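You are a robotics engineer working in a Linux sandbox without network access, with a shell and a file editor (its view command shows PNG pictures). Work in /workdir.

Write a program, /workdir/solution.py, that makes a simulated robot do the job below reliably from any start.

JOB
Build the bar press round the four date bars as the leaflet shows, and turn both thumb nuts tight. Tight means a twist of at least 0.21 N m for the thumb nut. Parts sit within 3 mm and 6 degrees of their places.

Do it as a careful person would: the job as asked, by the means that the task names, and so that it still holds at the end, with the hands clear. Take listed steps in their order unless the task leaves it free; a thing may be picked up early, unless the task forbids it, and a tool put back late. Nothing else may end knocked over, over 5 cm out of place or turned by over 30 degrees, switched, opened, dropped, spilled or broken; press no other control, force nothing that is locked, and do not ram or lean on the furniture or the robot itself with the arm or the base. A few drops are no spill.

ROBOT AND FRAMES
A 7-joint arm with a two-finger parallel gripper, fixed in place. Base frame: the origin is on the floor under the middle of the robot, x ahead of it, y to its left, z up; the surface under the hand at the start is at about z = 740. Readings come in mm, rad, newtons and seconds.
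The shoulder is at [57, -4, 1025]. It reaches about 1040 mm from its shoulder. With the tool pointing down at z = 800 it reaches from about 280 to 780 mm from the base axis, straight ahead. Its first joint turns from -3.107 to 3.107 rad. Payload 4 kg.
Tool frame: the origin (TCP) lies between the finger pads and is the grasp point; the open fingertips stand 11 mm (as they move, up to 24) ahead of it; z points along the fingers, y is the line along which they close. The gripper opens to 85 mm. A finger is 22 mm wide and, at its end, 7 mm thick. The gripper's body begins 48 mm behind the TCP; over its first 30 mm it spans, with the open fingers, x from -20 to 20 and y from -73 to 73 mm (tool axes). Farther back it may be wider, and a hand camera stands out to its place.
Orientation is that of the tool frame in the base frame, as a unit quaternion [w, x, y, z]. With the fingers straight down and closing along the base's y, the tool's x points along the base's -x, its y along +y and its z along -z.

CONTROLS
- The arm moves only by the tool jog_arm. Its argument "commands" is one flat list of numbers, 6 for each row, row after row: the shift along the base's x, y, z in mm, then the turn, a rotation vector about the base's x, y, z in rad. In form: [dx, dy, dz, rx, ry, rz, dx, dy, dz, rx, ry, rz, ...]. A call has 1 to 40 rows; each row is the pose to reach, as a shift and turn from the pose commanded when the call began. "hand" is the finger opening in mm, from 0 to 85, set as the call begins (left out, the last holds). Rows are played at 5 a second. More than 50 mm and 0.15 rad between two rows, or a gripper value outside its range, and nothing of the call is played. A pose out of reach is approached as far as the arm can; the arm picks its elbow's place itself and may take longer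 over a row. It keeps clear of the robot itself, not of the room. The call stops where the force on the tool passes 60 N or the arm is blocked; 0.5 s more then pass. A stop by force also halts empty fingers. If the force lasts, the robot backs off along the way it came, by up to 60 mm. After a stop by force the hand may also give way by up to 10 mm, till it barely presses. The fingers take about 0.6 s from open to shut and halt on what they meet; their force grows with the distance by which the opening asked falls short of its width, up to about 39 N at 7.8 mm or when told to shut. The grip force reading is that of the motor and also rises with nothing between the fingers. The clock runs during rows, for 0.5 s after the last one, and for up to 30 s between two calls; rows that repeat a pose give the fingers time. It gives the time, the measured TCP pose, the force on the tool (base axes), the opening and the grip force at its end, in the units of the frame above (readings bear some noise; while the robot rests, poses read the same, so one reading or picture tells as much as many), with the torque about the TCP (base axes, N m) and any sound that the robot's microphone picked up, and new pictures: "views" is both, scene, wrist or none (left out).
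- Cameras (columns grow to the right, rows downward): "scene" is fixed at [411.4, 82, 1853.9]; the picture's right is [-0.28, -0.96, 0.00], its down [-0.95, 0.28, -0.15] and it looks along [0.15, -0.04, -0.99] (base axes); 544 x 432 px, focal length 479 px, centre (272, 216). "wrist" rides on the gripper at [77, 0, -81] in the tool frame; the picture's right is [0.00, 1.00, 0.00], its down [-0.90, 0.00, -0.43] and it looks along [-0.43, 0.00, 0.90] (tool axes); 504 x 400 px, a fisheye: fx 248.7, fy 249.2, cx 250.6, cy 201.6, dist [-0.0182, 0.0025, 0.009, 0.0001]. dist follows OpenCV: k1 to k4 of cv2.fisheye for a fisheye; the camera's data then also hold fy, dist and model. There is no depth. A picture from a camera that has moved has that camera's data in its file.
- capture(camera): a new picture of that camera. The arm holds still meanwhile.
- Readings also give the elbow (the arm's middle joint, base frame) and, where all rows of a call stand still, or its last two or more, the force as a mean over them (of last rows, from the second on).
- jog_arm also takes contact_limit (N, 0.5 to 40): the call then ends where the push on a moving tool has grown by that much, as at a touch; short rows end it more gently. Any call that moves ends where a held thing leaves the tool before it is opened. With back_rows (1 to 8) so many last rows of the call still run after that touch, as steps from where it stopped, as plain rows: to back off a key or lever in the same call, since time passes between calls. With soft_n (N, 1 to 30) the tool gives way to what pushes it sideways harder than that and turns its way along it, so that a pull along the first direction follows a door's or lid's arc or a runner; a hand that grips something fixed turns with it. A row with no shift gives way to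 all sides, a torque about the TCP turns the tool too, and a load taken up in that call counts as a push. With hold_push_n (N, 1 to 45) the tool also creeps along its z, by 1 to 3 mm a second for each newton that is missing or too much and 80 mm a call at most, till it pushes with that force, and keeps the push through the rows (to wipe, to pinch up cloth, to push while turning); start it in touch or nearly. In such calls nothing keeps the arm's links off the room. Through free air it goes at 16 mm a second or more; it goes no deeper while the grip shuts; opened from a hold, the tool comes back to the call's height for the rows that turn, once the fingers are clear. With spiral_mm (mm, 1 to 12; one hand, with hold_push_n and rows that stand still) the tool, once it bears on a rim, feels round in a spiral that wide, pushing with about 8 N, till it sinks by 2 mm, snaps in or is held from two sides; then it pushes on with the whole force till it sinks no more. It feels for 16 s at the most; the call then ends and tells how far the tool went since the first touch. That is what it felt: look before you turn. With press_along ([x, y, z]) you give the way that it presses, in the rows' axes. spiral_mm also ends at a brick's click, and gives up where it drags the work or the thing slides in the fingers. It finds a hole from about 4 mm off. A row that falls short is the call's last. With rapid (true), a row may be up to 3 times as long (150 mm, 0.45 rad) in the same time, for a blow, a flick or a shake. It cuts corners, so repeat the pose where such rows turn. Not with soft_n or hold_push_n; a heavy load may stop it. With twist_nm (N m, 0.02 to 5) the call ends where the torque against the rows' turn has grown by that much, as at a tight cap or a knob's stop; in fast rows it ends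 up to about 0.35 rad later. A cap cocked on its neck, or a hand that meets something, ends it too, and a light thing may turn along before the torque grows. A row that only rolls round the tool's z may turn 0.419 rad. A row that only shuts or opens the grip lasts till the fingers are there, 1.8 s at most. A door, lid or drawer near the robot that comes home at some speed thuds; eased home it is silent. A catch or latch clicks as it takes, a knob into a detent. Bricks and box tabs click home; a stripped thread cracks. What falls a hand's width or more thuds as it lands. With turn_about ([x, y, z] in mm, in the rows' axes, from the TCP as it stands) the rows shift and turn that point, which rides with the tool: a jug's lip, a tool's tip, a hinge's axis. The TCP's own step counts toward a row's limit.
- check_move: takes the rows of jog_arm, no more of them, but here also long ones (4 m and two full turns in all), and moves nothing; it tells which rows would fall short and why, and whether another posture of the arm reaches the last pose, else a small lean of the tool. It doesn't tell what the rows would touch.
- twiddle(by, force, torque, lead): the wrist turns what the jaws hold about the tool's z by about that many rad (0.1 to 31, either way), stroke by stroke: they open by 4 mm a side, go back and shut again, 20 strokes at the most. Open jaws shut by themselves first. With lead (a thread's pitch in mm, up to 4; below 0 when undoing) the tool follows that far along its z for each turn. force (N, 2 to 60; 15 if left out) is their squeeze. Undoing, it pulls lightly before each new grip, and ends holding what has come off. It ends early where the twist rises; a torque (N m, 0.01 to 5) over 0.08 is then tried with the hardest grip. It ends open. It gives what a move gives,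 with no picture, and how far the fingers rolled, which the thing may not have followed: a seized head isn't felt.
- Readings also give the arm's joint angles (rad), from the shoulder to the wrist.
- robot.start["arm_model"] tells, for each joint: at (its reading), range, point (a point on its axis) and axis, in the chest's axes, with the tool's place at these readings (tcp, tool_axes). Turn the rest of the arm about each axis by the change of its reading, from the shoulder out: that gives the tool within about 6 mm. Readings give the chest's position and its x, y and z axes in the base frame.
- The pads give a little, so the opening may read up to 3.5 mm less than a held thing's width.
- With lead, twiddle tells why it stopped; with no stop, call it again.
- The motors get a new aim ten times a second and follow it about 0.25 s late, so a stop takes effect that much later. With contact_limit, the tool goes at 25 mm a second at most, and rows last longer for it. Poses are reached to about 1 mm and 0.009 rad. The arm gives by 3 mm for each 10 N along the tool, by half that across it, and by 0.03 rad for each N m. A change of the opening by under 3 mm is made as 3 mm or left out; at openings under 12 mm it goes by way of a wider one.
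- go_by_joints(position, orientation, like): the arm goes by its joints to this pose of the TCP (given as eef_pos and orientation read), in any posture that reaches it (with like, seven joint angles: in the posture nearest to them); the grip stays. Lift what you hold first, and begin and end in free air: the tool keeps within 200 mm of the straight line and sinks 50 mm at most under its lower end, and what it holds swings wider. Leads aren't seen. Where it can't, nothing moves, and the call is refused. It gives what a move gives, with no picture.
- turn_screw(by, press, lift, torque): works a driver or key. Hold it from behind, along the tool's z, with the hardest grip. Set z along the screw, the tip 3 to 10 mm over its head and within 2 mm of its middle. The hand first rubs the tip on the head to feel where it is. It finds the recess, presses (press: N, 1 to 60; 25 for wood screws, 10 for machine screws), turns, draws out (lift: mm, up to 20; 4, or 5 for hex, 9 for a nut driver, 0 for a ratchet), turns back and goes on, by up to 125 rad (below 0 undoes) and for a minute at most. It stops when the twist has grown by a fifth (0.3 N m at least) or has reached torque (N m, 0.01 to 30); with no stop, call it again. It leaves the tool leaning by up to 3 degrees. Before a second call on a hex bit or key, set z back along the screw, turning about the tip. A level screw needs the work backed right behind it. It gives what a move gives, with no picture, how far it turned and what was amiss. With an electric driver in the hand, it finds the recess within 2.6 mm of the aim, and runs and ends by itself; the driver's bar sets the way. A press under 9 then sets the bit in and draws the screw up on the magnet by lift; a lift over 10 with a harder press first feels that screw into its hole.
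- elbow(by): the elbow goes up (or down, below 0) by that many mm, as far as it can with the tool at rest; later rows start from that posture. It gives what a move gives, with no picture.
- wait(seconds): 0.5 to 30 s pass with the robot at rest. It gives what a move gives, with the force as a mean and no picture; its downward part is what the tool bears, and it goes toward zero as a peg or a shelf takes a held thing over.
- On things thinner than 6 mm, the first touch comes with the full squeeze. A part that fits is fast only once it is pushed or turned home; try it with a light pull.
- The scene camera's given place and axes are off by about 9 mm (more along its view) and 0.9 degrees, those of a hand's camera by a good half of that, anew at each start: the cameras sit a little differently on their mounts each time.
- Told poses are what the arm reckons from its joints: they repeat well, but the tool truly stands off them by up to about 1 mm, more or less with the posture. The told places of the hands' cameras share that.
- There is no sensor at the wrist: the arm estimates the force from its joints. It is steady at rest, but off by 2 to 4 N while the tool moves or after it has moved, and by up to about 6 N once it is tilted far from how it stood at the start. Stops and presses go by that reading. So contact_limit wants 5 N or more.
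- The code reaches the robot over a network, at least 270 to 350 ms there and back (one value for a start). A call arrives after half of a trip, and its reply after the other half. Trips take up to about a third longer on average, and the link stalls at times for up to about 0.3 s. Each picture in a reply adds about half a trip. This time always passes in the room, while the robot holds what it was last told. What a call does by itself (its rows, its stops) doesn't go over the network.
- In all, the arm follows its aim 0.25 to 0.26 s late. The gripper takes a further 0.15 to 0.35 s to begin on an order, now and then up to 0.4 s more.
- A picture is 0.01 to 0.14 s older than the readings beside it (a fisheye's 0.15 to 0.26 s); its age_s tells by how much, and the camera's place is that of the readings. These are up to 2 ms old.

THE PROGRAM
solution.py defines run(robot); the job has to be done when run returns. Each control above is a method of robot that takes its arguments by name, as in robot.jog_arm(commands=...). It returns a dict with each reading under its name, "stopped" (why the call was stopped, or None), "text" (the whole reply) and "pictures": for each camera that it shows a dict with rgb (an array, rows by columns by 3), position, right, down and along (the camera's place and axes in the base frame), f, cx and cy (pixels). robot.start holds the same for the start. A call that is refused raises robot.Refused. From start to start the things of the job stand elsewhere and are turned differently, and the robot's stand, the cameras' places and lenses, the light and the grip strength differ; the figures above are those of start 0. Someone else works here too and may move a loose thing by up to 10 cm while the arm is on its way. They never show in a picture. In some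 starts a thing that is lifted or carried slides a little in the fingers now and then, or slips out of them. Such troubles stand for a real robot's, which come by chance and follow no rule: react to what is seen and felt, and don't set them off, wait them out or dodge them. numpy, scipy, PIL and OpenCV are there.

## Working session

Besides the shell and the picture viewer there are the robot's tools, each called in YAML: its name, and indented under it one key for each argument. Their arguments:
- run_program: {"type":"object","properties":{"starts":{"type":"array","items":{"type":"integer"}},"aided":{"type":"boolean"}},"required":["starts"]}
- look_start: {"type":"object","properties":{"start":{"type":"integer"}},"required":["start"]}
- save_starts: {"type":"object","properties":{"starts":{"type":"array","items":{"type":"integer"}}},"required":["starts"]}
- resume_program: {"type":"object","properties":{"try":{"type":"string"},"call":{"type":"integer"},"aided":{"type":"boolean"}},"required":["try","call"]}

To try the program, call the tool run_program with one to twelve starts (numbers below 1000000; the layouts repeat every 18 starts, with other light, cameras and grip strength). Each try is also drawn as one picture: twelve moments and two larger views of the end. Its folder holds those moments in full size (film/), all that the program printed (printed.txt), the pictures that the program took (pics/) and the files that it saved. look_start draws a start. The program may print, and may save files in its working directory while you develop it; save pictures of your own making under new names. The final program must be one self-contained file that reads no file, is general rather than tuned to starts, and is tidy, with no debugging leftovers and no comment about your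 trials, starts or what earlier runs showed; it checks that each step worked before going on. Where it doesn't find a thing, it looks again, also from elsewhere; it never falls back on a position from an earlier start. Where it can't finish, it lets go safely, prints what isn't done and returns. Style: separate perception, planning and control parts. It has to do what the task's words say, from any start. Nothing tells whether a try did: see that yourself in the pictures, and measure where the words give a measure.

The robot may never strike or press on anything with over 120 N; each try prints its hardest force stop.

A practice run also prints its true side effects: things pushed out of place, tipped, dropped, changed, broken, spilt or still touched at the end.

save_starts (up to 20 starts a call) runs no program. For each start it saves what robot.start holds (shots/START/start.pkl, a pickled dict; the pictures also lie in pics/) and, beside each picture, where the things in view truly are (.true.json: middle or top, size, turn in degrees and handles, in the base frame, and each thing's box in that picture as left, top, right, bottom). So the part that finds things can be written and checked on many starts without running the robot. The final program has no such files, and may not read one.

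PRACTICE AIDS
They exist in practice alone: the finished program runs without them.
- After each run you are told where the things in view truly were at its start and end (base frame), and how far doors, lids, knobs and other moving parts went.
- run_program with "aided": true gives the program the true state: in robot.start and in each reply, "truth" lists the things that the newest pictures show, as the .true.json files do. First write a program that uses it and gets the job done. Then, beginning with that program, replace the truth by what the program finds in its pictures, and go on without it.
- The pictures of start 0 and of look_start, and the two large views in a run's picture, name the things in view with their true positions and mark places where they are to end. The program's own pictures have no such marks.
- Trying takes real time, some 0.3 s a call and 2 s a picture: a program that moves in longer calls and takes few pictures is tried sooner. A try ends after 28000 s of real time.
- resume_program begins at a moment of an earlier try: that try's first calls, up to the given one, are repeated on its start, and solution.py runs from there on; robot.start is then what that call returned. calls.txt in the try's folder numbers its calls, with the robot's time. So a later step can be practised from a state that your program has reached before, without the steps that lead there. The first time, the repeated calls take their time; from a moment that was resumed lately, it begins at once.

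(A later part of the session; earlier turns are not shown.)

```bash
cd /workdir; cat src/32_find.py
```

```text
# ======================================================================================================
# Perception: finding things
# ======================================================================================================

FOUND = 0.4  # the least score of a thing that is really there


class Chart:
    """A rectangle of the table as seen from straight above, put together from views."""
    CELL = 1.5

    def __init__(self, views, low, high, earlier=None):
        self.views = views
        self.earlier = earlier and Chart(earlier, low, high)  # outlines that these views show too hardly count
        self.grid = np.stack(np.meshgrid(*[np.arange(a, b, self.CELL) for a, b in zip(low, high)], indexing="ij"), -1)
        self.levels = {}
        self.seen = None

    def tone(self, height):
        """The tones of what lies at this height; the nearer a view, the more it counts."""
        if height not in self.levels:
            points = np.dstack([self.grid, np.full(self.grid.shape[:2], height)])
            total, weights = 0, 1e-9
            for view in self.views:
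                pixels = view.pixels(points)
                clear = np.minimum(view.margin(pixels), view.camera.lens["cy"] + 32 - pixels[..., 1])
                weight = ramp(clear, 0, 15) * (300 / np.linalg.norm(points - view.eye[:3, 3], axis=-1)) ** 12
                total = total + weight[..., None] * (tones(view.at(pixels)) - view.wood())
                weights = weights + weight[..., None]
            self.levels[height] = (total / weights).astype(np.float32)
            self.seen = weights[..., 0] > 1e-6
        return self.levels[height]

    def outlines(self, colour, height, directions):
        """For each direction: where a face of this colour has an edge that looks out that way."""
        def slide(layer, by):
            matrix = np.array([[1, 0, -by[1] / self.CELL], [0, 1, -by[0] / self.CELL]])
            return cv2.warpAffine(layer, matrix, layer.shape[1::-1], borderMode=cv2.BORDER_REPLICATE)

        tone = self.tone(height)
        like = likeness(colour, tone).astype(np.float32)
        maps = []
        for out in directions:
            step = slide(tone, 1.5 * out) - slide(tone, -1.5 * out)
            side = np.cross(Z, out)
            clear = edge_strength(step) * (1 - 0.7 * edge_strength((slide(tone, side) - slide(tone, -side)) / 2))
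            maps.append(cv2.dilate(clear * (0.15 + 0.85 * slide(like, -2 * out)) * (1 - 0.35 * slide(like, 3 * out)),
                                   np.ones((3, 3), np.uint8)))
        if self.earlier:
            maps = [np.maximum(new - old, 0.2 * new) for new, old in zip(maps, self.earlier.outlines(colour, height, directions))]
        return maps

    def guesses(self, shape, rest, count):
        """Up to count likely places of a shape that lies so, best first."""
        edges = shape.edges.moved(rest)
        edges = edges[(edges.first[:, 2] > 0.9) | (edges.second[:, 2] > 0.9)]
        if shape is BASE:
            edges = edges[edges.points[:, 2] < rest[2, 3] + BASE_TOP + 1]
        lengthwise = np.abs(edges.along[:, 0]) > 0.7
        groups = [np.flatnonzero(lengthwise == flag) for flag in (True, False)]
        edges = edges[np.concatenate([group[np.linspace(0, len(group) - 1, 32).astype(int)] for group in groups])]
        heights = np.round(edges.points[:, 2] / 2) * 2
        facing = heading((edges.first + edges.second).T)
        pad = int(shape.span / 2 / self.CELL) + 2
        maps = {height: [np.pad(layer, pad) for layer in self.outlines(shape.colour, height, circle(16))]
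                for height in set(heights)}
        rows, columns = self.grid.shape[:2]
        best, angles = np.zeros((2, rows, columns), np.float32)
        turns = 2 if rest[2, 2] < 0.5 else max(shape.turns, 2)
        for angle in np.arange(0, 2 * np.pi / turns, max(5 / shape.size[0], 2 * DEG)):
            cells = np.round(apply(pose(turn=Z * angle), edges.points) / self.CELL).astype(int) + pad
            ways = np.round((facing + angle) * 8 / np.pi).astype(int) % 16
            sums = np.zeros((2, rows, columns), np.float32)
            for k, (row, column, _) in enumerate(cells):
                sums[k // 32] += maps[heights[k]][ways[k]][row:row + rows, column:column + columns]
            score = np.sqrt(sums[0] * sums[1]) / 32  # neither sides nor ends count for much alone
            angles[score > best] = angle
            best = np.maximum(best, score)
        apart = 2 * int(max(shape.size[1] / 2, 8) / self.CELL) + 1
        peaks = np.argwhere((best == cv2.dilate(best, np.ones((apart, apart), np.uint8))) & (best > 0.15))
        peaks = sorted(map(tuple, peaks), key=lambda peak: -best[peak])[:count]
        return [Thing(shape, pose((*self.grid[peak], 0), Z * angles[peak]) @ rest, best[peak]) for peak in peaks]


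def overlap(one, other):
    """Whether two things would take up the same room."""
    if np.linalg.norm(one.centre - other.centre) > (one.shape.span + other.shape.span) / 2:
        return False
    for a, b in ((one, other), (other, one)):
        core = apply(a.place, a.shape.skin * 0.8 + a.shape.centre * 0.2)
        if np.any([solid.distance(core) < 0 for solid in b.solids(1.0)], axis=0).mean() > 0.1:
            return True
    return False


def alike(one, other):
    """Whether two things of a kind lie along the same line and overlap, as seen from above."""
    way, along = (one.centre - other.centre) * (1, 1, 0), one.place[:3, 0]
    if one.shape.turns > 2:
        return np.linalg.norm(way) < 10
    return (abs(along @ other.place[:3, 0]) > 0.97 and abs(way @ along) < one.shape.size[0] / 2
            and np.linalg.norm(np.cross(way, along)) < 12)


def closest_equal(thing, place):
    """Of the places in which the thing looks as it does, the one that is turned least from this place."""
    if thing.shape.turns > 2:
        middle = pose(thing.centre, turn_between(place[:3, 2], thing.place[:3, 2])) @ pose(turn=place[:3, :3])
        return middle @ pose(-thing.shape.centre)
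    return max(thing.shape.equals(thing.place), key=lambda equal: equal[:3, 0] @ place[:3, 0])


def misfit(thing, place):
    """How far the thing is from the place: the shift of its middle, and its turn."""
    turn = rotation_vector(inverse(place) @ closest_equal(thing, place))
    return np.linalg.norm(thing.centre - apply(place, thing.shape.centre)), np.linalg.norm(turn)


def upward_axis(place):
    """The axis of this place, or its opposite, that points most nearly up."""
    up = place[2, :3]
    axis = np.eye(3)[np.argmax(np.abs(up))]
    return axis * np.sign(up @ axis)


def right_way_up(thing):
    """The same thing with its z axis up, if it looks the same either way."""
    if thing.shape in ONE_WAY_UP or thing.place[2, 2] > -0.5:
        return thing
    return replace(thing, place=thing.place @ pose(2 * thing.shape.centre, Y * np.pi))


def tumbled(thing, steps):
    """The thing rolled about its length in so many steps to a full turn, as far as that changes its looks."""
    shape, middle = thing.shape, thing.place @ pose(thing.shape.centre)
    rolls = np.arange(steps if shape in ONE_WAY_UP + (WALL,) else steps // 2) * 2 * np.pi / steps
    axes = circle(8)[:4] if shape.turns > 2 else [X]
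    turns = [roll * axis for roll in rolls for axis in (axes if abs(np.sin(roll)) > 0.1 else [X])]
    return [Thing(shape, middle @ pose(turn=turn) @ pose(-shape.centre)) for turn in turns]


def nearest_views(views, thing, count):
    def cost(view):
        pixel = view.pixels(thing.centre)
        hidden = view.margin(pixel) < 10 or pixel[1] > view.camera.lens["cy"] + 40
        return np.linalg.norm(view.eye[:3, 3] - thing.centre) + 1000 * hidden

    return sorted(views, key=cost)[:count]


def speckled(view, thing):
    """Whether the thing's middle shows the speckles of a date bar."""
    grid = np.stack(np.meshgrid(np.arange(-28, 29, 2.0), np.arange(-6, 7, 2.0)), -1)
    points = apply(thing.place, np.dstack([grid, np.full(grid.shape[:2], thing.shape.centre[2])]))
    bright = tones(view.at(view.pixels(points + 5 * Z)))[..., 0]
    return np.median(np.abs(bright[:, 2:] - bright[:, :-2])) > 0.045


def speckle_match(views, points, slip=np.zeros(3)):
    """How alike the speckles look in two views, for each row of points; the second view may be off by the slip."""
    one, two = [tones(view.at(view.pixels(points + by))) - view.wood() for view, by in zip(views, (0, slip))]
    brown = likeness("brown", one).mean(1)
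    one, two = [unit(tone[..., 0] - tone[..., 0].mean(1, keepdims=True)) for tone in (one, two)]
    return (one * two).sum(1) * (brown > 0.3)


def patch_of(length, width, step=1.0):
    return np.stack(np.meshgrid(stations(length / 2, step), stations(width / 2, step), 0), -1).reshape(-1, 3)


def speckle_height(views, seat, x):
    """The height over the seat at which two views show the same speckles round x, or None if they show none."""
    heights = np.arange(8, 56, 0.5)
    match = speckle_match(views, apply(seat, patch_of(25, 15) + x * X + heights[:, None, None] * Z))
    return heights[match.argmax()] if match.max() > 0.7 else None


def speckle_lean(views, bar):
    """The turn that puts the bar's upper face where two views show the same speckles, or None."""
    up = upward_axis(bar.place)
    if up[0]:
        return None
    across = np.cross(up, X)
    face = bar.place @ pose(BAR.centre + up * BAR.size / 2, np.column_stack([X, across, up]))
    patch = patch_of(BAR.size[0] - 12, abs(BAR.size @ across) - 7, 1.3)
    rises = np.column_stack([np.ones(len(patch)), patch[:, 0] / 30, patch[:, 1] / 10])

    def match(planes, slip=0.0):
        return speckle_match(views, apply(face, patch + (planes @ rises.T)[..., None] * Z), slip * face[:3, 0])

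    planes = np.array(list(itertools.product(np.arange(-7.0, 8), np.arange(-4.5, 5, 1.5), np.arange(-3, 3.1, 1.5))))
    start = np.append(planes[match(planes).argmax()], 0)
    best = minimize(lambda step: -match(step[None, :3], step[3])[0], start, method="Nelder-Mead",
                    options={"initial_simplex": start + 0.7 * np.eye(5, 4), "xatol": 0.03})
    normal = unit(face[:3, :3] @ (-best.x[1] / 30, -best.x[2] / 10, 1))
    return turn_between(face[:3, 2], normal) if best.fun < -0.8 else None


def bar_shows(views, seat):
    """Whether a date bar lies uncovered in this seat. Its edges are of no use, as they lie in the cell's shade."""
    heights = [speckle_height(views, seat, x) for x in (-18, 18)]
    return all(height and abs(height - BAR.size[2]) < 3.5 for height in heights)


def longest_run(flags):
    """The first and last index of the longest run of true flags."""
    labels, _ = ndimage.label(flags)
    run = np.flatnonzero(labels == np.argmax(np.bincount(labels[labels > 0], minlength=2)))
    return run[[0, -1]]


def free_table(chart, covers):
    """The corners of the table's rectangle in front of the leaflet; the covers are things that lie on it."""
    table = likeness("wood", chart.tone(TABLE_Z)) > 0.5
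    points = np.dstack([chart.grid, np.full(table.shape, TABLE_Z + 4)]).reshape(-1, 3)
    covered = np.any([thing.solids(12)[0].distance(points) < 0 for thing in covers], axis=0).reshape(table.shape)
    table = ndimage.maximum_filter((table & chart.seen) | covered, 5)
    right, left = longest_run(table[covered.any(1)].mean(0) > 0.5)
    near, far = longest_run(table[:, right:left].mean(1) > 0.8)
    return chart.grid[near, right] + 3, chart.grid[far, left] - 3


@dataclass
class Scene:
    """What is known of the table."""
    low: np.ndarray  # corners of the free table top
    high: np.ndarray
    mats: list
    base: Thing
    racks: list = field(default_factory=list)
    built: list = field(default_factory=list)
    loose: list = field(default_factory=list)
    first_views: list = field(default_factory=list)  # of the table before anything was touched
    first_loose: list = field(default_factory=list)

    @property
    def press(self):
        return [self.base] + self.built

    @property
    def things(self):
        return self.mats + self.racks + self.press + self.loose

    @property
    def skyline(self):
        return max(thing.top for thing in self.things)

    @property
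    def right_limit(self):
        """The y of the room's wall, which runs along the table's right edge."""
        return min(self.low[1] - 8, min(mat.centre[1] for mat in self.mats) - MAT.size[0] / 2 - 100)

    def rack_slots(self):
        return [rack.place @ pose(X * x, Z * np.pi / 2) for rack in self.racks for x in RACK_SLOTS]

    def in_rack(self, thing):
        return thing.shape is PLATE and tilt(thing.place) < 30 * DEG and any(
            np.linalg.norm(thing.centre[:2] - slot[:2, 3]) < 10 for slot in self.rack_slots())

    def ground(self, points, supports):
        """The height of the table or of the supports under the points."""
        heights = np.full(len(points), TABLE_Z)
        for solid in [thing.solids()[0] for thing in supports]:
            over = solid.distance(points * (1, 1, 0) + Z * solid.place[2, 3]) < 0
            heights[over] = np.maximum(heights[over], solid.place[2, 3] + solid.half[2])
        return heights

    def rested(self, thing):
        """The thing let down onto its lowest face, till its middle can sink no more."""
        upright = pose(turn=turn_between(thing.place[:3, :3] @ upward_axis(thing.place), Z)) @ thing.place
        place = shifted(thing.shape.resting(upright[:3, :3]), thing.centre * (1, 1, 0))
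        points = apply(place, thing.shape.skin)
        points = points[points[:, 2] < 6]
        heights = self.ground(points, self.mats + [self.base] + ([] if self.in_rack(thing) else self.racks))
        rows = np.column_stack([np.ones(len(points)), points[:, :2] - thing.centre[:2]])
        height, along_x, along_y = linprog([1, 0, 0], -rows, points[:, 2] - heights,
                                           bounds=[(None, None), (-0.5, 0.5), (-0.5, 0.5)]).x
        lean = turn_between(Z, unit(np.array([-along_x, -along_y, 1])))
        return Thing(thing.shape, nudged(place, pose(thing.centre * (1, 1, 0)), np.array([0, 0, height, *lean])))

    def settle(self, guess, views, shift, others, toppled=False):
        """Fits a loose part. It is taken to rest upright on what is under it unless the pictures speak against that."""
        def merit(thing):
            return thing.score - 0.05 * (tilt(thing.place) > 50 * DEG)

        starts = tumbled(guess, 4) if toppled else [guess]
        if guess.shape is WALL and not toppled:
            starts += tumbled(guess, 2)[1:]
        starts = [self.rested(start) for start in starts]
        free = max([fit([start], views, spread_of(shift, 4, 7, 5), others)[0] for start in [guess] + starts], key=merit)
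        rest = max([fit([start], views, spread_of(shift, 0.3, 0.1, 4), others)[0]
                    for start in starts + [self.rested(free)]], key=merit)
        return right_way_up(rest if merit(rest) > merit(free) - 0.05 else free)

    def may_be(self, guess, views):
        """Whether the guess lies on the table, and has speckles just if it is a date bar."""
        on_table = np.all((guess.centre[:2] > self.low - 10) & (guess.centre[:2] < self.high + 10))
        return on_table and (guess.shape.colour != "brown"
                             or speckled(nearest_views(views, guess, 1)[0], guess) == (guess.shape is BAR))

    def upright_parts(self, shape, count, chart, views):
        guesses = chart.guesses(shape, pose(Z * (TABLE_Z + MAT.size[2])), count + 8)
        if shape is PLATE:
            guesses += [Thing(PLATE, slot) for slot in self.rack_slots()]
        guesses += [thing for thing in self.loose if thing.shape is shape and tilt(thing.place) > 20 * DEG]
        return [self.settle(guess, nearest_views(views, guess, 3), 4, self.racks + self.press, shape.colour == "brown")
                for guess in guesses if self.may_be(guess, views)]

    def fallen_parts(self, shape, views):
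        """What may be parts of this kind that lie anyhow, on the table or on other things."""
        chart = Chart(views, self.low - 30, self.high + 30, self.first_views)
        guesses, apart, found = [], [], []
        for height, rest in itertools.product((4, 18, 36), tumbled(Thing(shape, pose()), 4)[:4]):
            guesses += chart.guesses(shape, shifted(shape.resting(rest.place[:3, :3]), Z * (TABLE_Z + height)), 6)
        for guess in sorted(guesses, key=lambda guess: -guess.score):
            taken = [thing for thing in self.built if thing.shape is shape] + apart
            if self.may_be(guess, views) and not any(alike(guess, other) for other in taken):
                apart.append(guess)
        for guess in apart[:6]:
            near, others = nearest_views(views, guess, 3), self.racks + self.press
            fits = [fit([start], near, spread_of(5, 8, 10, 5), others)[0] for start in tumbled(guess, 8)]
            found.append(self.settle(max(fits, key=lambda thing: thing.score), near, 2, others))
        return [thing for thing in found if self.supported(thing) and self.credit(thing) > 0.25]

    def supported(self, thing):
        """Whether the thing touches something, and doesn't reach into the table."""
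        points = apply(thing.place, thing.shape.skin)
        gaps = [solid.distance(points).min() for other in self.things for solid in other.solids()]
        return points[:, 2].min() > TABLE_Z - 4 and min(*gaps, points[:, 2].min() - TABLE_Z) < 4

    def credit(self, thing):
        """How sure the thing is, less what the first views showed of its edges when no such thing lay there."""
        sure = np.sqrt(thing.score * thing.across)
        if not self.first_views or any(old.shape is thing.shape and max(misfit(thing, old.place) / np.array([5, 0.2])) < 1
                                       for old in self.first_loose):
            return sure + 0.2 * self.in_rack(thing)
        earlier = fit([thing], nearest_views(self.first_views, thing, 3), spread_of(0.3, 0.3, 0.2, 0.2))[0]
        return sure - 0.5 * np.sqrt(earlier.score * earlier.across)

    def find_loose(self, views, dropped=None):
        """Finds the rack and all parts that are not built in yet; one of the dropped kind may lie anyhow."""
        chart = Chart(views, self.low - 30, self.high + 30)
        self.racks = [fit([rack], nearest_views(views, rack, 3), spread_of(4, 0.3, 0, 3))[0]
                      for rack in chart.guesses(RACK, pose(Z * (TABLE_Z + MAT.size[2])), 1)]
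        missing = {shape: count - sum(thing.shape is shape for thing in self.built) for shape, count in PARTS.items()}
        found = [thing for shape, count in missing.items() if count for thing in self.upright_parts(shape, count, chart, views)]
        found += self.fallen_parts(dropped, views) if dropped else []
        self.loose = []
        for thing in sorted([thing for thing in found if thing.score > FOUND], key=self.credit, reverse=True):
            if missing[thing.shape] and not any(overlap(thing, other) for other in self.built + self.loose):
                self.loose.append(thing)
                missing[thing.shape] -= 1
        if not self.first_views:
            self.first_views, self.first_loose = views, [replace(thing) for thing in self.loose]

    def follow_press(self, views, spread, others=()):
        """Fits the press, as far as it is built, to the views. Tells whether it is there."""
        self.move_press(pose((*self.base.place[:2, 3], TABLE_Z), Z * heading(self.base.place[:3, 0])))
        fitted = fit(self.press, views, spread, self.loose + list(others))
        if joint_score(fitted) < FOUND - 0.05:
            return False
        self.move_press(fitted[0].place)
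        return True

    def seated(self, shape, seat, views):
        """The part that two views show sitting in this seat, or None."""
        guess = Thing(shape, seat)
        if shape is BAR:
            return guess if bar_shows(views, seat) else None
        if shape is BLOCK and bar_shows(views, shifted(seat, -Z * BAR.size[2])):
            return None
        seated = fit([guess], views, spread_of(0.7, 4 if shape is NUT else 0.3, 0.3, 0.7), self.press)[0]
        free = fit([guess], views, spread_of(2, 5, 5, 3), self.press)[0]
        shift, turn = misfit(free, seat)
        askew = free.score > seated.score + 0.1 and (shift > 3 or turn > 5 * DEG)
        return None if askew or seated.score < FOUND + 0.04 * (shape is BLOCK) else seated

    def move_press(self, place):
        for thing in self.built:
            thing.place = place @ inverse(self.base.place) @ thing.place
        self.base.place = place

    def find_press(self, views):
        """Finds the press again, wherever it stands. Tells whether it did."""
        chart = Chart(views, self.low, self.high)
        fits = []
        for guess in chart.guesses(BASE, pose(Z * TABLE_Z), 5):
            place = max(BASE.equals(guess.place), key=lambda place: place[:3, 0] @ self.base.place[:3, 0])
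            press = [Thing(thing.shape, place @ inverse(self.base.place) @ thing.place) for thing in self.press]
            fits.append(fit(press, nearest_views(views, guess, 4), spread_of(5, 0.3, 0, 3)))
        fits.append(fit(self.press, nearest_views(views, self.base, 4), spread_of(5, 0.3, 0, 3)))
        best = max(fits, key=joint_score)
        if joint_score(best) < FOUND - 0.05:
            return False
        self.move_press(best[0].place)
        return True


def find_scene(views):
    """The table with its mats and the base, or None."""
    chart = Chart(views, (250, -800), (950, 800))
    mats = chart.guesses(MAT, pose(Z * TABLE_Z), 2)
    bases = chart.guesses(BASE, pose(Z * TABLE_Z), 1)
    if len(mats) < 2 or not bases or bases[0].score < 0.6:
        return None
    return Scene(*free_table(chart, mats + bases), mats, bases[0])


def fit_held(shape, grip, view, others):
    """Fits a held part; grip is its place in the tool's frame. Gives the part and whether it has slid in the pads."""
    guess, pads = Thing(shape, view.tool @ grip), view.tool @ pose(Z * 16)
    still, slid = [fit([guess], [view], np.array([x, 0.3, z, 0.5 * DEG, pitch * DEG, 0.4 * DEG]), others, pads)[0]
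                   for x, z, pitch in ((0.7, 0.5, 0.4), (2.5, 5, 5))]
    has_slid = (slid.score - still.score) * still.seen > 3.5 and slid.score > 1.08 * still.score
    return (slid if has_slid else still), has_slid
```

```bash
cd /workdir; cat src/50_arm.py src/20_models.py; cat dev/dbg.py; cat dev/drops.txt
```

```text
# ======================================================================================================
# Control: the arm
# ======================================================================================================

HOME = tool_pose((450, 0, 1080), np.pi)
HOME_JOINTS = [0.0, 0.2, 0.0, 1.5, 0.0, 1.45, 0.0]


class Trouble(Exception):
    """A step didn't work; the table has to be looked over before it is tried again."""


class Arm:
    def __init__(self, robot):
        self.robot = robot
        self.camera = Camera(robot.start)
        self.load = np.zeros((0, 3))  # points of what the hand holds, in the tool's frame
        self.skyline = TABLE_Z + STUD_TOP  # the top of the highest thing on the table
        self.read(robot.start)

    def read(self, reply):
        self.reply = reply
        self.tool = tool_place(reply)
        self.gap = reply["finger_gap"]
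        expected = middle_yaw(self.tool[:3, 3]) + reply["joint angles"][6]
        self.yaw = expected + wrap(lean_and_yaw(self.tool)[1] - expected)
        return reply

    def call(self, control, **arguments):
        try:
            return self.read(control(**arguments))
        except self.robot.Refused as refusal:
            raise Trouble(f"the robot refused: {refusal}") from refusal

    def jog(self, rows, **options):
        return self.call(self.robot.jog_arm, commands=[float(value) for row in rows for value in row], **options)

    def twiddle(self, **options):
        return self.call(self.robot.twiddle, **options)

    def unfold(self):
        """Changes to the posture that the planning goes by if the shoulder or the wrist is bent over backward."""
        joints = self.reply["joint angles"]
        if min(joints[1], joints[5]) < 0:
            turn = np.roll(Rotation.from_matrix(HOME[:3, :3]).as_quat(), 1)
            self.call(self.robot.go_by_joints, position=HOME[:3, 3].tolist(), orientation=turn.tolist(), like=HOME_JOINTS)

    def rows_to(self, target, step, high):
        """Rows along a straight line; the yaw goes the way round that the last joint allows."""
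        lean, yaw = lean_and_yaw(target)
        middle = middle_yaw(target[:3, 3])
        yaw = self.yaw + wrap(yaw - self.yaw) if abs(wrap(yaw - self.yaw)) < 0.3 else middle + wrap(yaw - middle)
        start = np.array([*self.tool[:3, 3], *lean_and_yaw(self.tool)[0], self.yaw])
        way = np.array([*target[:3, 3], *lean, yaw]) - start
        whole = abs(way[6]) < 2.4
        way = way if whole else way * 2 / abs(way[6])
        count = int(np.clip(np.ceil(max(np.linalg.norm(way[:3]) / step, (np.linalg.norm(way[3:6]) + abs(way[6])) / 0.13)), 1, 37))
        rows = []
        for point in start + np.linspace(0, 1, count + 1)[1:, None] * way:
            tool = tool_pose(point[:3], point[6], point[3:6])
            tool = raised(tool, self.skyline, self.load) if high else tool
            rows.append([*(tool[:3, 3] - start[:3]), *rotation_vector(tool @ inverse(self.tool))])
        return rows, whole

    def move(self, target, step=36, look=False, high=False, **options):
        """Goes there in a straight line, or else high over everything. Tells whether it got there without a stop."""
        while True:
            rows, whole = self.rows_to(target, step, high)
            views = "wrist" if look and whole else "none"
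            if self.jog(rows + rows[-1:] * (2 if look else 1), views=views, **options)["stopped"]:
                return False
            if whole:
                return True

    def feel(self, target, step, limit=6, **options):
        """Goes there by steps of this length, but stops at a touch. Tells whether it touched nothing."""
        return self.move(target, step, contact_limit=limit, **options)

    def error(self, target):
        """How far the tool is off: in mm, with its turn taken at a hand's length."""
        return np.linalg.norm(target[:3, 3] - self.tool[:3, 3]) + 80 * np.linalg.norm(rotation_vector(inverse(target) @ self.tool))

    def above(self, tool):
        """The pose over this one in which the hand and its load pass over everything."""
        high = raised(tool, self.skyline, self.load)
        if np.linalg.norm(wrist_offset(high)) > FULL_REACH:
            high = raised(within_reach(high), self.skyline, self.load)
        return high

    def rise(self, **options):
        for _ in range(3):
            above = self.above(self.tool)
            if above[2, 3] < self.tool[2, 3] + 3 or self.move(above, 25, **options):
                return

    def travel(self, target, **options):
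        """Goes over everything to the place above the target."""
        self.rise()
        above = self.above(target)
        if not self.move(above, high=True, **options) or self.error(above) > 15:
            raise Trouble(f"the arm didn't get there: {self.reply['stopped']}")

    def set_hand(self, opening):
        self.jog([[0] * 6] * 4, hand=float(opening))

    def view(self):
        """The picture of the last move, or else a new one."""
        if "wrist" not in self.reply["pictures"] or self.reply["stopped"]:
            self.jog([[0] * 6] * 2, views="wrist")
        return View(self.camera, self.reply)

    def look_from(self, target, **options):
        self.travel(target, look=True, **options)
        return self.view()


# ======================================================================================================
# Models of the things and of the hand
# ======================================================================================================

@dataclass
class Edges:
    """Points on edges, with the edge's direction and the normals of the two faces that meet there."""
    points: np.ndarray
    along: np.ndarray
    first: np.ndarray
    second: np.ndarray
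    smooth: np.ndarray  # lines on a round face, which only show where they form its outline

    def __getitem__(self, which):
        return Edges(*[column[which] for column in vars(self).values()])

    def moved(self, place):
        turn = place[:3, :3].T
        return Edges(apply(place, self.points), self.along @ turn, self.first @ turn, self.second @ turn, self.smooth)


def stations(half, spacing):
    count = max(4, round(2 * half / spacing))
    return ((np.arange(count) + 0.5) / count * 2 - 1) * half


def circle(count, start=0.0):
    angles = (np.arange(count) + start) * 2 * np.pi / count
    return np.stack([np.cos(angles), np.sin(angles), 0 * angles], 1)


def rim(centre, radius, face, spacing, hole=False):
    for out in circle(max(12, round(2 * np.pi * radius / spacing))):
        yield centre + radius * out, np.cross(Z, out), face, -out if hole else out, False


def edges_of(solid, spacing):
    centre, half = solid.place[:3, 3], solid.half
    if solid.round:
        for face in (Z, -Z):
            yield from rim(centre + face * half[2], half[0], face, spacing)
        for out, before, after in zip(circle(32), circle(32, -0.5), circle(32, 0.5)):
            for height in stations(half[2], spacing):
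                yield centre + half[0] * out + height * Z, Z, before, after, True
        return
    for along, one, two in ((X, Y, Z), (Y, X, Z), (Z, X, Y)):
        for first, second in itertools.product((one, -one), (two, -two)):
            for station in stations(half @ along, spacing):
                yield centre + (first + second) * half + station * along, along, first, second, False


@dataclass(eq=False)
class Shape:
    """A kind of thing. Its origin is under its middle, x runs along it and z is up as it is built in."""
    name: str
    colour: str
    solids: list
    holes: tuple = ()  # x and diameter of holes that run through along z
    spacing: float = 4.0
    turns: int = 2  # in how many turns about z it looks the same
    rounding: float = 0.0  # how far inside of its solids its outline runs

    def __post_init__(self):
        corners = np.array([s.place[:3, 3] + side * s.half for s in self.solids for side in (-1, 1)])
        self.size = np.ptp(corners, axis=0)
        self.span = np.linalg.norm(self.size)
        self.centre = Z * self.size[2] / 2
        self.skin = np.vstack([solid.surface(self.spacing) for solid in self.solids])
        rows = [row for solid in self.solids for row in edges_of(solid.moved(pose(), -self.rounding), self.spacing)]
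        edges = Edges(*map(np.array, zip(*rows)))
        filled = sum(self.contains(edges.points + (self.rounding + 0.2) * (a * edges.first + b * edges.second))
                     for a, b in ((1, 1), (1, -1), (-1, 1)))
        rows = [row for row, count in zip(rows, filled) if row[4] or count in (0, 2)]
        for (x, diameter), (height, face) in itertools.product(self.holes, ((self.size[2], Z), (0, -Z))):
            rows += rim(x * X + height * Z, diameter / 2, face, 1.5, hole=True)
        self.edges = Edges(*map(np.array, zip(*rows)))

    def contains(self, points):
        return np.any([solid.distance(points) < 0 for solid in self.solids], axis=0).astype(int)

    def equals(self, place):
        """The places in which it looks the same as in this one."""
        return [place @ pose(turn=Z * 2 * np.pi * k / self.turns) for k in range(self.turns)]

    def resting(self, turn):
        """Its place when it lies on z = 0 with its middle over the origin, turned so."""
        place = pose(turn=turn) @ pose(-self.centre)
        return shifted(place, -Z * apply(place, self.skin)[:, 2].min())


TABLE_Z = 740.0
STUD_X, STUD_TOP = 108.0, 102.0
PIN_X, PIN_Y = 85.0, 48.0
BASE_TOP = 10.0
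GROOVES = (0.0, -35.0, 35.0, -70.0, 70.0)
CELLS = (-17.5, 17.5, -52.5, 52.5)
RACK_SLOTS = (-88.0, -44.0, 0.0, 44.0, 88.0)

MAT = Shape("mat", "grey", [box(307, 248, 0, 8)], spacing=12)
RACK = Shape("rack", "wood", [box(219, 108, 0, 10)], spacing=8)
BASE = Shape("base", "grey",
             [box(249.1, 123.8, 0, BASE_TOP)]
             + [post(7.6, BASE_TOP, STUD_TOP, x) for x in (-STUD_X, STUD_X)]
             + [post(5.3, BASE_TOP, 25, x, y) for x in (-PIN_X, PIN_X) for y in (-PIN_Y, PIN_Y)], spacing=5)
BASE.edges = BASE.edges[BASE.edges.points[:, 2] > BASE_TOP - 0.1]  # its sides mirror the table
WALL = Shape("wall", "wood",
             [box(190, 11, 0, 28, y=-2.5)]
             + [box(29.8, 7, 0, 28, x, 4.5) for x in CELLS] + [box(22.4, 7, 0, 28, x, 4.5) for x in (-83.8, 83.8)],
             holes=((-PIN_X, 6.8), (PIN_X, 6.8)), turns=1)
PLATE = Shape("plate", "white", [box(88, 3.7, 0, 32)])
BAR = Shape("bar", "brown", [box(75, 27, 0, 20)], spacing=3, rounding=0.9)
BLOCK = Shape("block", "brown", [box(78, 29, 0, 12), box(42.8, 18, 11.5, 34)], spacing=3, rounding=0.45)
BEAM = Shape("beam", "grey", [box(244, 28, 0, 14)], holes=((-STUD_X, 10), (STUD_X, 10)), spacing=5)
SPACER = Shape("spacer", "black", [post(22, 0, 12)], holes=((0, 9.4),), spacing=2, turns=24)
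NUT = Shape("nut", "brass", [post(16, 0, 5), post(29.5, 5, 16)], holes=((0, 8.7),), spacing=2, turns=24)
PARTS = {WALL: 2, PLATE: 5, BAR: 4, BLOCK: 4, BEAM: 1, SPACER: 2, NUT: 2}
ONE_WAY_UP = (BLOCK, NUT)


@dataclass(eq=False)
class Thing:
    shape: Shape
    place: np.ndarray
    score: float = 0.0  # how well the pictures bear it out, from 0 to 1
    seen: int = 0  # how many of its edge points they show
    across: float = 0.0  # the score of only those edges that run across it

    @property
    def centre(self):
        return apply(self.place, self.shape.centre)

    @property
    def top(self):
        return apply(self.place, self.shape.skin)[:, 2].max()

    def solids(self, grow=0.0):
        return [solid.moved(self.place, grow) for solid in self.shape.solids]


def finger_reach(gap):
    """How far the fingertips stand ahead of the TCP."""
    return 24.3 - 57.15 * (1 - np.sqrt(1 - (gap / 114.3 - 0.1) ** 2))


def link(start, end, width, thickness):
    """A link of a finger between two joints, which are given as y and z in the tool's frame."""
    start, end = np.array([0, *start]), np.array([0, *end])
    return Solid(pose((start + end) / 2, X * np.arctan2(end[2] - start[2], end[1] - start[1])),
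                 np.array([width, np.linalg.norm(end - start) + thickness, thickness]) / 2)


def gripper(gap):
    """The fingers and the palm in the tool's frame."""
    tip, inner = finger_reach(gap), gap / 2
    solids = [box(40, 84, -80, -50)]
    for side in (-1, 1):
        knuckle = (side * (inner + 25.5), tip - 51.3)
        solids += [box(22, 7.6, tip - 38, tip, y=side * (inner + 3.8)),
                   link((side * (inner + 7.5), tip - 42), knuckle, 27, 11),
                   link(knuckle, (side * (55.5 + 0.08 * gap), -64 - 0.28 * gap), 27, 11),
                   link((side * 13, -77.5), (side * (inner + 7.5), tip - 44.4), 39, 12)]
    return solids


WRIST = [post(88, -245, -80), post(136, -378, -245), box(65, 80, -130, -66, x=72)]




# ---------------- development only ----------------
import pickle as _pk, time as _tm, traceback as _tb
np.set_printoptions(suppress=True, linewidth=220, precision=2)
_LOG=[]; _CALLS=[]; _NOTES=[]; _FITS=[]
def _d(t): return f"{t.shape.name} {t.centre[0]:.1f} {t.centre[1]:.1f} {t.centre[2]:.1f} y{heading(t.place[:3,0])/DEG:.1f} t{tilt(t.place)/DEG:.1f} s{t.score:.2f}"
def _note(*a): _NOTES.append(f"[{len(_LOG)-1}] "+' '.join(str(x) for x in a))
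def _truth(t):
    for r in _LOG[::-1]:
        if r.get('truth'):
            c=[q for q in r['truth'] if t.shape.name.replace('beam','bridge') in q['name'] and np.linalg.norm(t.centre-q['centre'])<25]
            if c: q=min(c,key=lambda q:np.linalg.norm(t.centre-q['centre'])); return f"| true d{t.centre-q['centre']} y{q['yaw']:.0f} t{q['tilt']}"
            return '| ?'
    return ''
def _keep(tag,views,things): _FITS.append((len(_LOG)-1,tag,[v.n for v in views],[(t.shape.name,t.place.copy(),t.score) for t in things]))
class _Robot:
    def __init__(s,r): s._r=r; s.start=r.start; s.Refused=r.Refused; _LOG.append(r.start); _CALLS.append(('start',{})); r.start['n']=0
    def __getattr__(s,name):
        def call(**kw):
            r=getattr(s._r,name)(**kw); r['n']=len(_LOG); _LOG.append(r); _CALLS.append((name,kw))
            l,y=lean_and_yaw(tool_place(r)); st=(r['stopped'] or '')
            st='TOUCH' if 'changed by as much' in st else st[:250]
            k={a:(round(b,1) if isinstance(b,float) else b) for a,b in kw.items() if a!='commands' and b!='none'}
            c=np.array(kw['commands'][-6:-3]) if 'commands' in kw else ''
            _NOTES.append(f"   {len(_LOG)-1} {name[:3]} {r['time_s']:.0f}s {c} {k or ''} -> {r['eef_pos']} l{l[:2]/DEG} y{y/DEG:.1f} F{r['force']} g{r['finger_gap']}/{r['finger_force']} q7 {r['joint angles'][6]} {st} {r.get('fingers rolled','')}"+(' TEXT '+' '.join(l for l in r['text'].split('\n') if not l.startswith(('time_s','eef','orient','force','finger_','joint','elbow','chest','truth')))[:400] if name=='twiddle' or 'spiral_mm' in kw else ''))
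            return r
        return call
def _wrap(owner,name,after=None,before=None):
    f=getattr(owner,name) if owner is not None else globals()[name]
    def g(*a,**k):
        if before: before(*a,**k)
        r=f(*a,**k)
        if after: after(r,*a,**k)
        return r
    if owner is None: globals()[name]=g
    else: setattr(owner,name,g)
_S={'deep':0}
_wrap(View,'__init__',lambda r,s,c,rep: setattr(s,'n',rep.get('n')))
def _a(r,s,g,v,*a,**k):
    if not _S['deep']: _note('settle',_d(r),_truth(r)); _keep('settle',v,[r])
_wrap(Scene,'settle',_a)
def _a(r,s,v,*a): _S['deep']=0; _note('loose',len(s.loose),s.low,s.high,'; '.join(_d(t) for t in s.things)); _keep('survey',v,s.things)
_wrap(Scene,'fallen_parts',lambda r,*a:_note('fallen','; '.join(_d(t)+' c%.2f '%a[0].credit(t)+_truth(t) for t in sorted(r,key=lambda t:-a[0].credit(t))[:3])))
_wrap(Scene,'find_loose',_a,lambda *a:_S.update(deep=1))
def _a(r,s,v,*a): _note('press',r,'moved',(s.base.place-_S['b'])[:3,3],_d(s.base)); _keep('press',v,s.press)
_wrap(Scene,'follow_press',_a,lambda s,*a:_S.update(b=s.base.place.copy()))
def _a(r,shape,grip,view,*a):
    r,sl=r; g=inverse(view.tool)@r.place; _note('held SLID' if sl else 'held',_d(r),'d',apply(g,shape.centre)-apply(grip,shape.centre),rotation_vector(g@inverse(grip))/DEG,_truth(r)); _keep('held',[view],[r])
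_wrap(None,'fit_held',_a)
def _a(r,c,b,v): _note('calib',_d(r),c.mount[:3,3],rotation_vector(inverse(c.told_mount)@c.mount)/DEG,_truth(r)); _S['mount']=c.mount; _S['wood']=c.wood
_wrap(None,'calibrate',_a)
def _a(r,s,part):
    if r is None: _note('plan none')
    else: g=inverse(r.grip); _note('plan',f'cost {r.cost:.1f} open {r.opening:.0f} at',apply(g,Z*finger_reach(r.handling.width)),'lean',np.round(tilt(g@DOWN)/DEG),'tool lean',np.round(tilt(r.tool@DOWN)/DEG),r.handling.width,r.up,f'{_tm.process_time()-_S["t"]:.1f}s')
_wrap(Builder,'plan',_a,lambda *a:_S.update(t=_tm.process_time()))
def _a(t,s,shape,seat,v):
    if t is not None: _note('SEATED',_d(t),'off',(inverse(seat)@t.place)[:3,3],_truth(t)); _keep('seated',v,s.press+[t])
_wrap(Scene,'seated',_a)
_wrap(None,'speckle_height',lambda r,*a: r and _note('speckle',r))
_wrap(Builder,'height_over',lambda r,s,seat:_note('height %.1f'%r,(inverse(s.scene.base.place@seat)@s.arm.tool@s.grip)[:2,3]))
_wrap(Builder,'build_in',None,lambda s,shape:_note('=====',shape.name))
_wrap(Builder,'put_aside',None,lambda s:_note('PUT ASIDE'))
_wrap(Trouble,'__init__',None,lambda s,*a:_note('TROUBLE',*a))
_wrap(Builder,'run_down',None,lambda s,way,f:_note('run down',way,[(inverse(s.scene.base.place)@t.place)[:3,3] for t in s.scene.built if t.shape is NUT]))
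_wrap(Builder,'touch_down',lambda r,*a:_note('touch %.1f'%r))
_DROP={}   # name: how many are dropped on purpose
_MODES={}
exec(open('/workdir/dev/drops.txt').read())
_BASES={0: (671.0, 44.0), 1: (672.0, 34.0), 2: (468.0, 94.0), 3: (471.0, 87.0), 4: (530.0, 0.0), 5: (574.0, 21.0), 6: (523.0, 38.0), 7: (509.0, 77.0), 8: (659.0, -11.0), 9: (636.0, 20.0), 10: (646.0, 128.0), 11: (563.0, 161.0), 12: (524.0, 113.0), 13: (572.0, 36.0), 14: (639.0, 89.0), 15: (540.0, -62.0), 16: (597.0, 8.0), 17: (585.0, 67.0)}
_rng=np.random.default_rng()
def _a(s):
    n=s.held.shape.name
    if _DROP.get(n,0)>0:
        _DROP[n]-=1; arm=s.arm; goal=arm.above(free_seats(s.scene,s.held.shape)[0]@inverse(s.grip)); f=_rng.uniform(0,0.9)*(_rng.random()<.7)
        way=(goal[:3,3]-arm.tool[:3,3])*(1,1,0); turn=np.clip(rotation_vector(goal@inverse(arm.tool))[2],-1,1)
        _note('DROP',n,round(f,2)); arm.move(shifted(arm.tool,way*f)@pose(turn=-Z*turn*f)); arm.move(shifted(arm.tool,unit(way)*(110 if f else 3)),hand=float(s.pick.handling.width+8)); arm.set_hand(0)
        raise Trouble('dropped on purpose')
_wrap(Builder,'over_seat',None,_a)
def _nutdiag(s):
    arm=s.arm
    for nut in [t for t in s.scene.built if t.shape is NUT]:
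        yaw=heading(nut.centre-s.scene.base.centre)
        if abs(wrap(yaw-middle_yaw(nut.centre)))>2.2: continue
        tool=tool_pose(nut.place[:3,3]+Z*(HANDLING[NUT].tip+finger_reach(29)),yaw)
        arm.travel(tool,hand=42); arm.feel(tool,4,8); out=[]
        def ny():
            arm.jog([[0]*6]*2,views='wrist'); c=[q['yaw'] for q in arm.reply.get('truth',[]) if 'nut' in q['name'] and np.linalg.norm(nut.centre-q['centre'])<12]
            return c[0] if c else None
        out.append(f'yaw {ny()}')
        for th in (0.12,0.21,0.27,0.33,0.45,0.7):
            arm.move(tool@pose(turn=-Z*0.4),10); arm.move(tool@pose(turn=-Z*0.25),10); t0=arm.reply['torque'][2]
            arm.set_hand(0); t1=arm.reply['torque'][2]; y0=arm.yaw
            arm.jog([[0,0,0,0,0,-0.03*k] for k in range(1,21)],twist_nm=th); st=arm.reply['stopped']; t2=arm.reply['torque'][2]; f=arm.reply['finger_force']; dy=(y0-arm.yaw)/DEG
            arm.set_hand(42); out.append(f"| {th} {'STOP' if st else 'no'} r{dy:.0f} t{t0},{t1},{t2} f{f} yaw {ny()}")
        _note('NUTDIAG',*out); arm.rise()
_tighten=Builder.tighten
def _t(s):
    try: return _tighten(s)
    finally:
        if _DROP.get('diag'): _nutdiag(s)
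Builder.tighten=_t
_run=run
def run(robot):
    t=_tm.time()
    b=[q for q in robot.start.get('truth',[]) if 'base' in q['name']]
    if b: _DROP.update(_MODES.get(min(_BASES,key=lambda k:np.linalg.norm(np.subtract(_BASES[k],b[0]['centre'][:2]))),{}))
    try: _run(_Robot(robot))
    except Exception: _NOTES.append(_tb.format_exc()); print(_tb.format_exc()[-600:])
    print('calls',len(_LOG),'pics',sum(bool(r.get('pictures')) for r in _LOG),'robot s',_LOG[-1]['time_s'],'real',round(_tm.time()-t),'cpu',round(_tm.process_time()))
    open('notes.txt','w').write('\n'.join(_NOTES)+'\n')
    _pk.dump(_LOG,open('log.pkl','wb')); _pk.dump((_CALLS,_FITS,_S),open('dbg.pkl','wb'))
_A={'wall':1,'plate':3,'diag':1}; _B={'bar':3,'block':2,'diag':1}; _C={'beam':1,'spacer':2,'nut':2,'diag':1}
_MODES={14:_A,0:_A,5:_A,8:_A,4:_B,6:_B,13:_B,16:_B,3:_C,11:_C,17:_C,12:_C}
```

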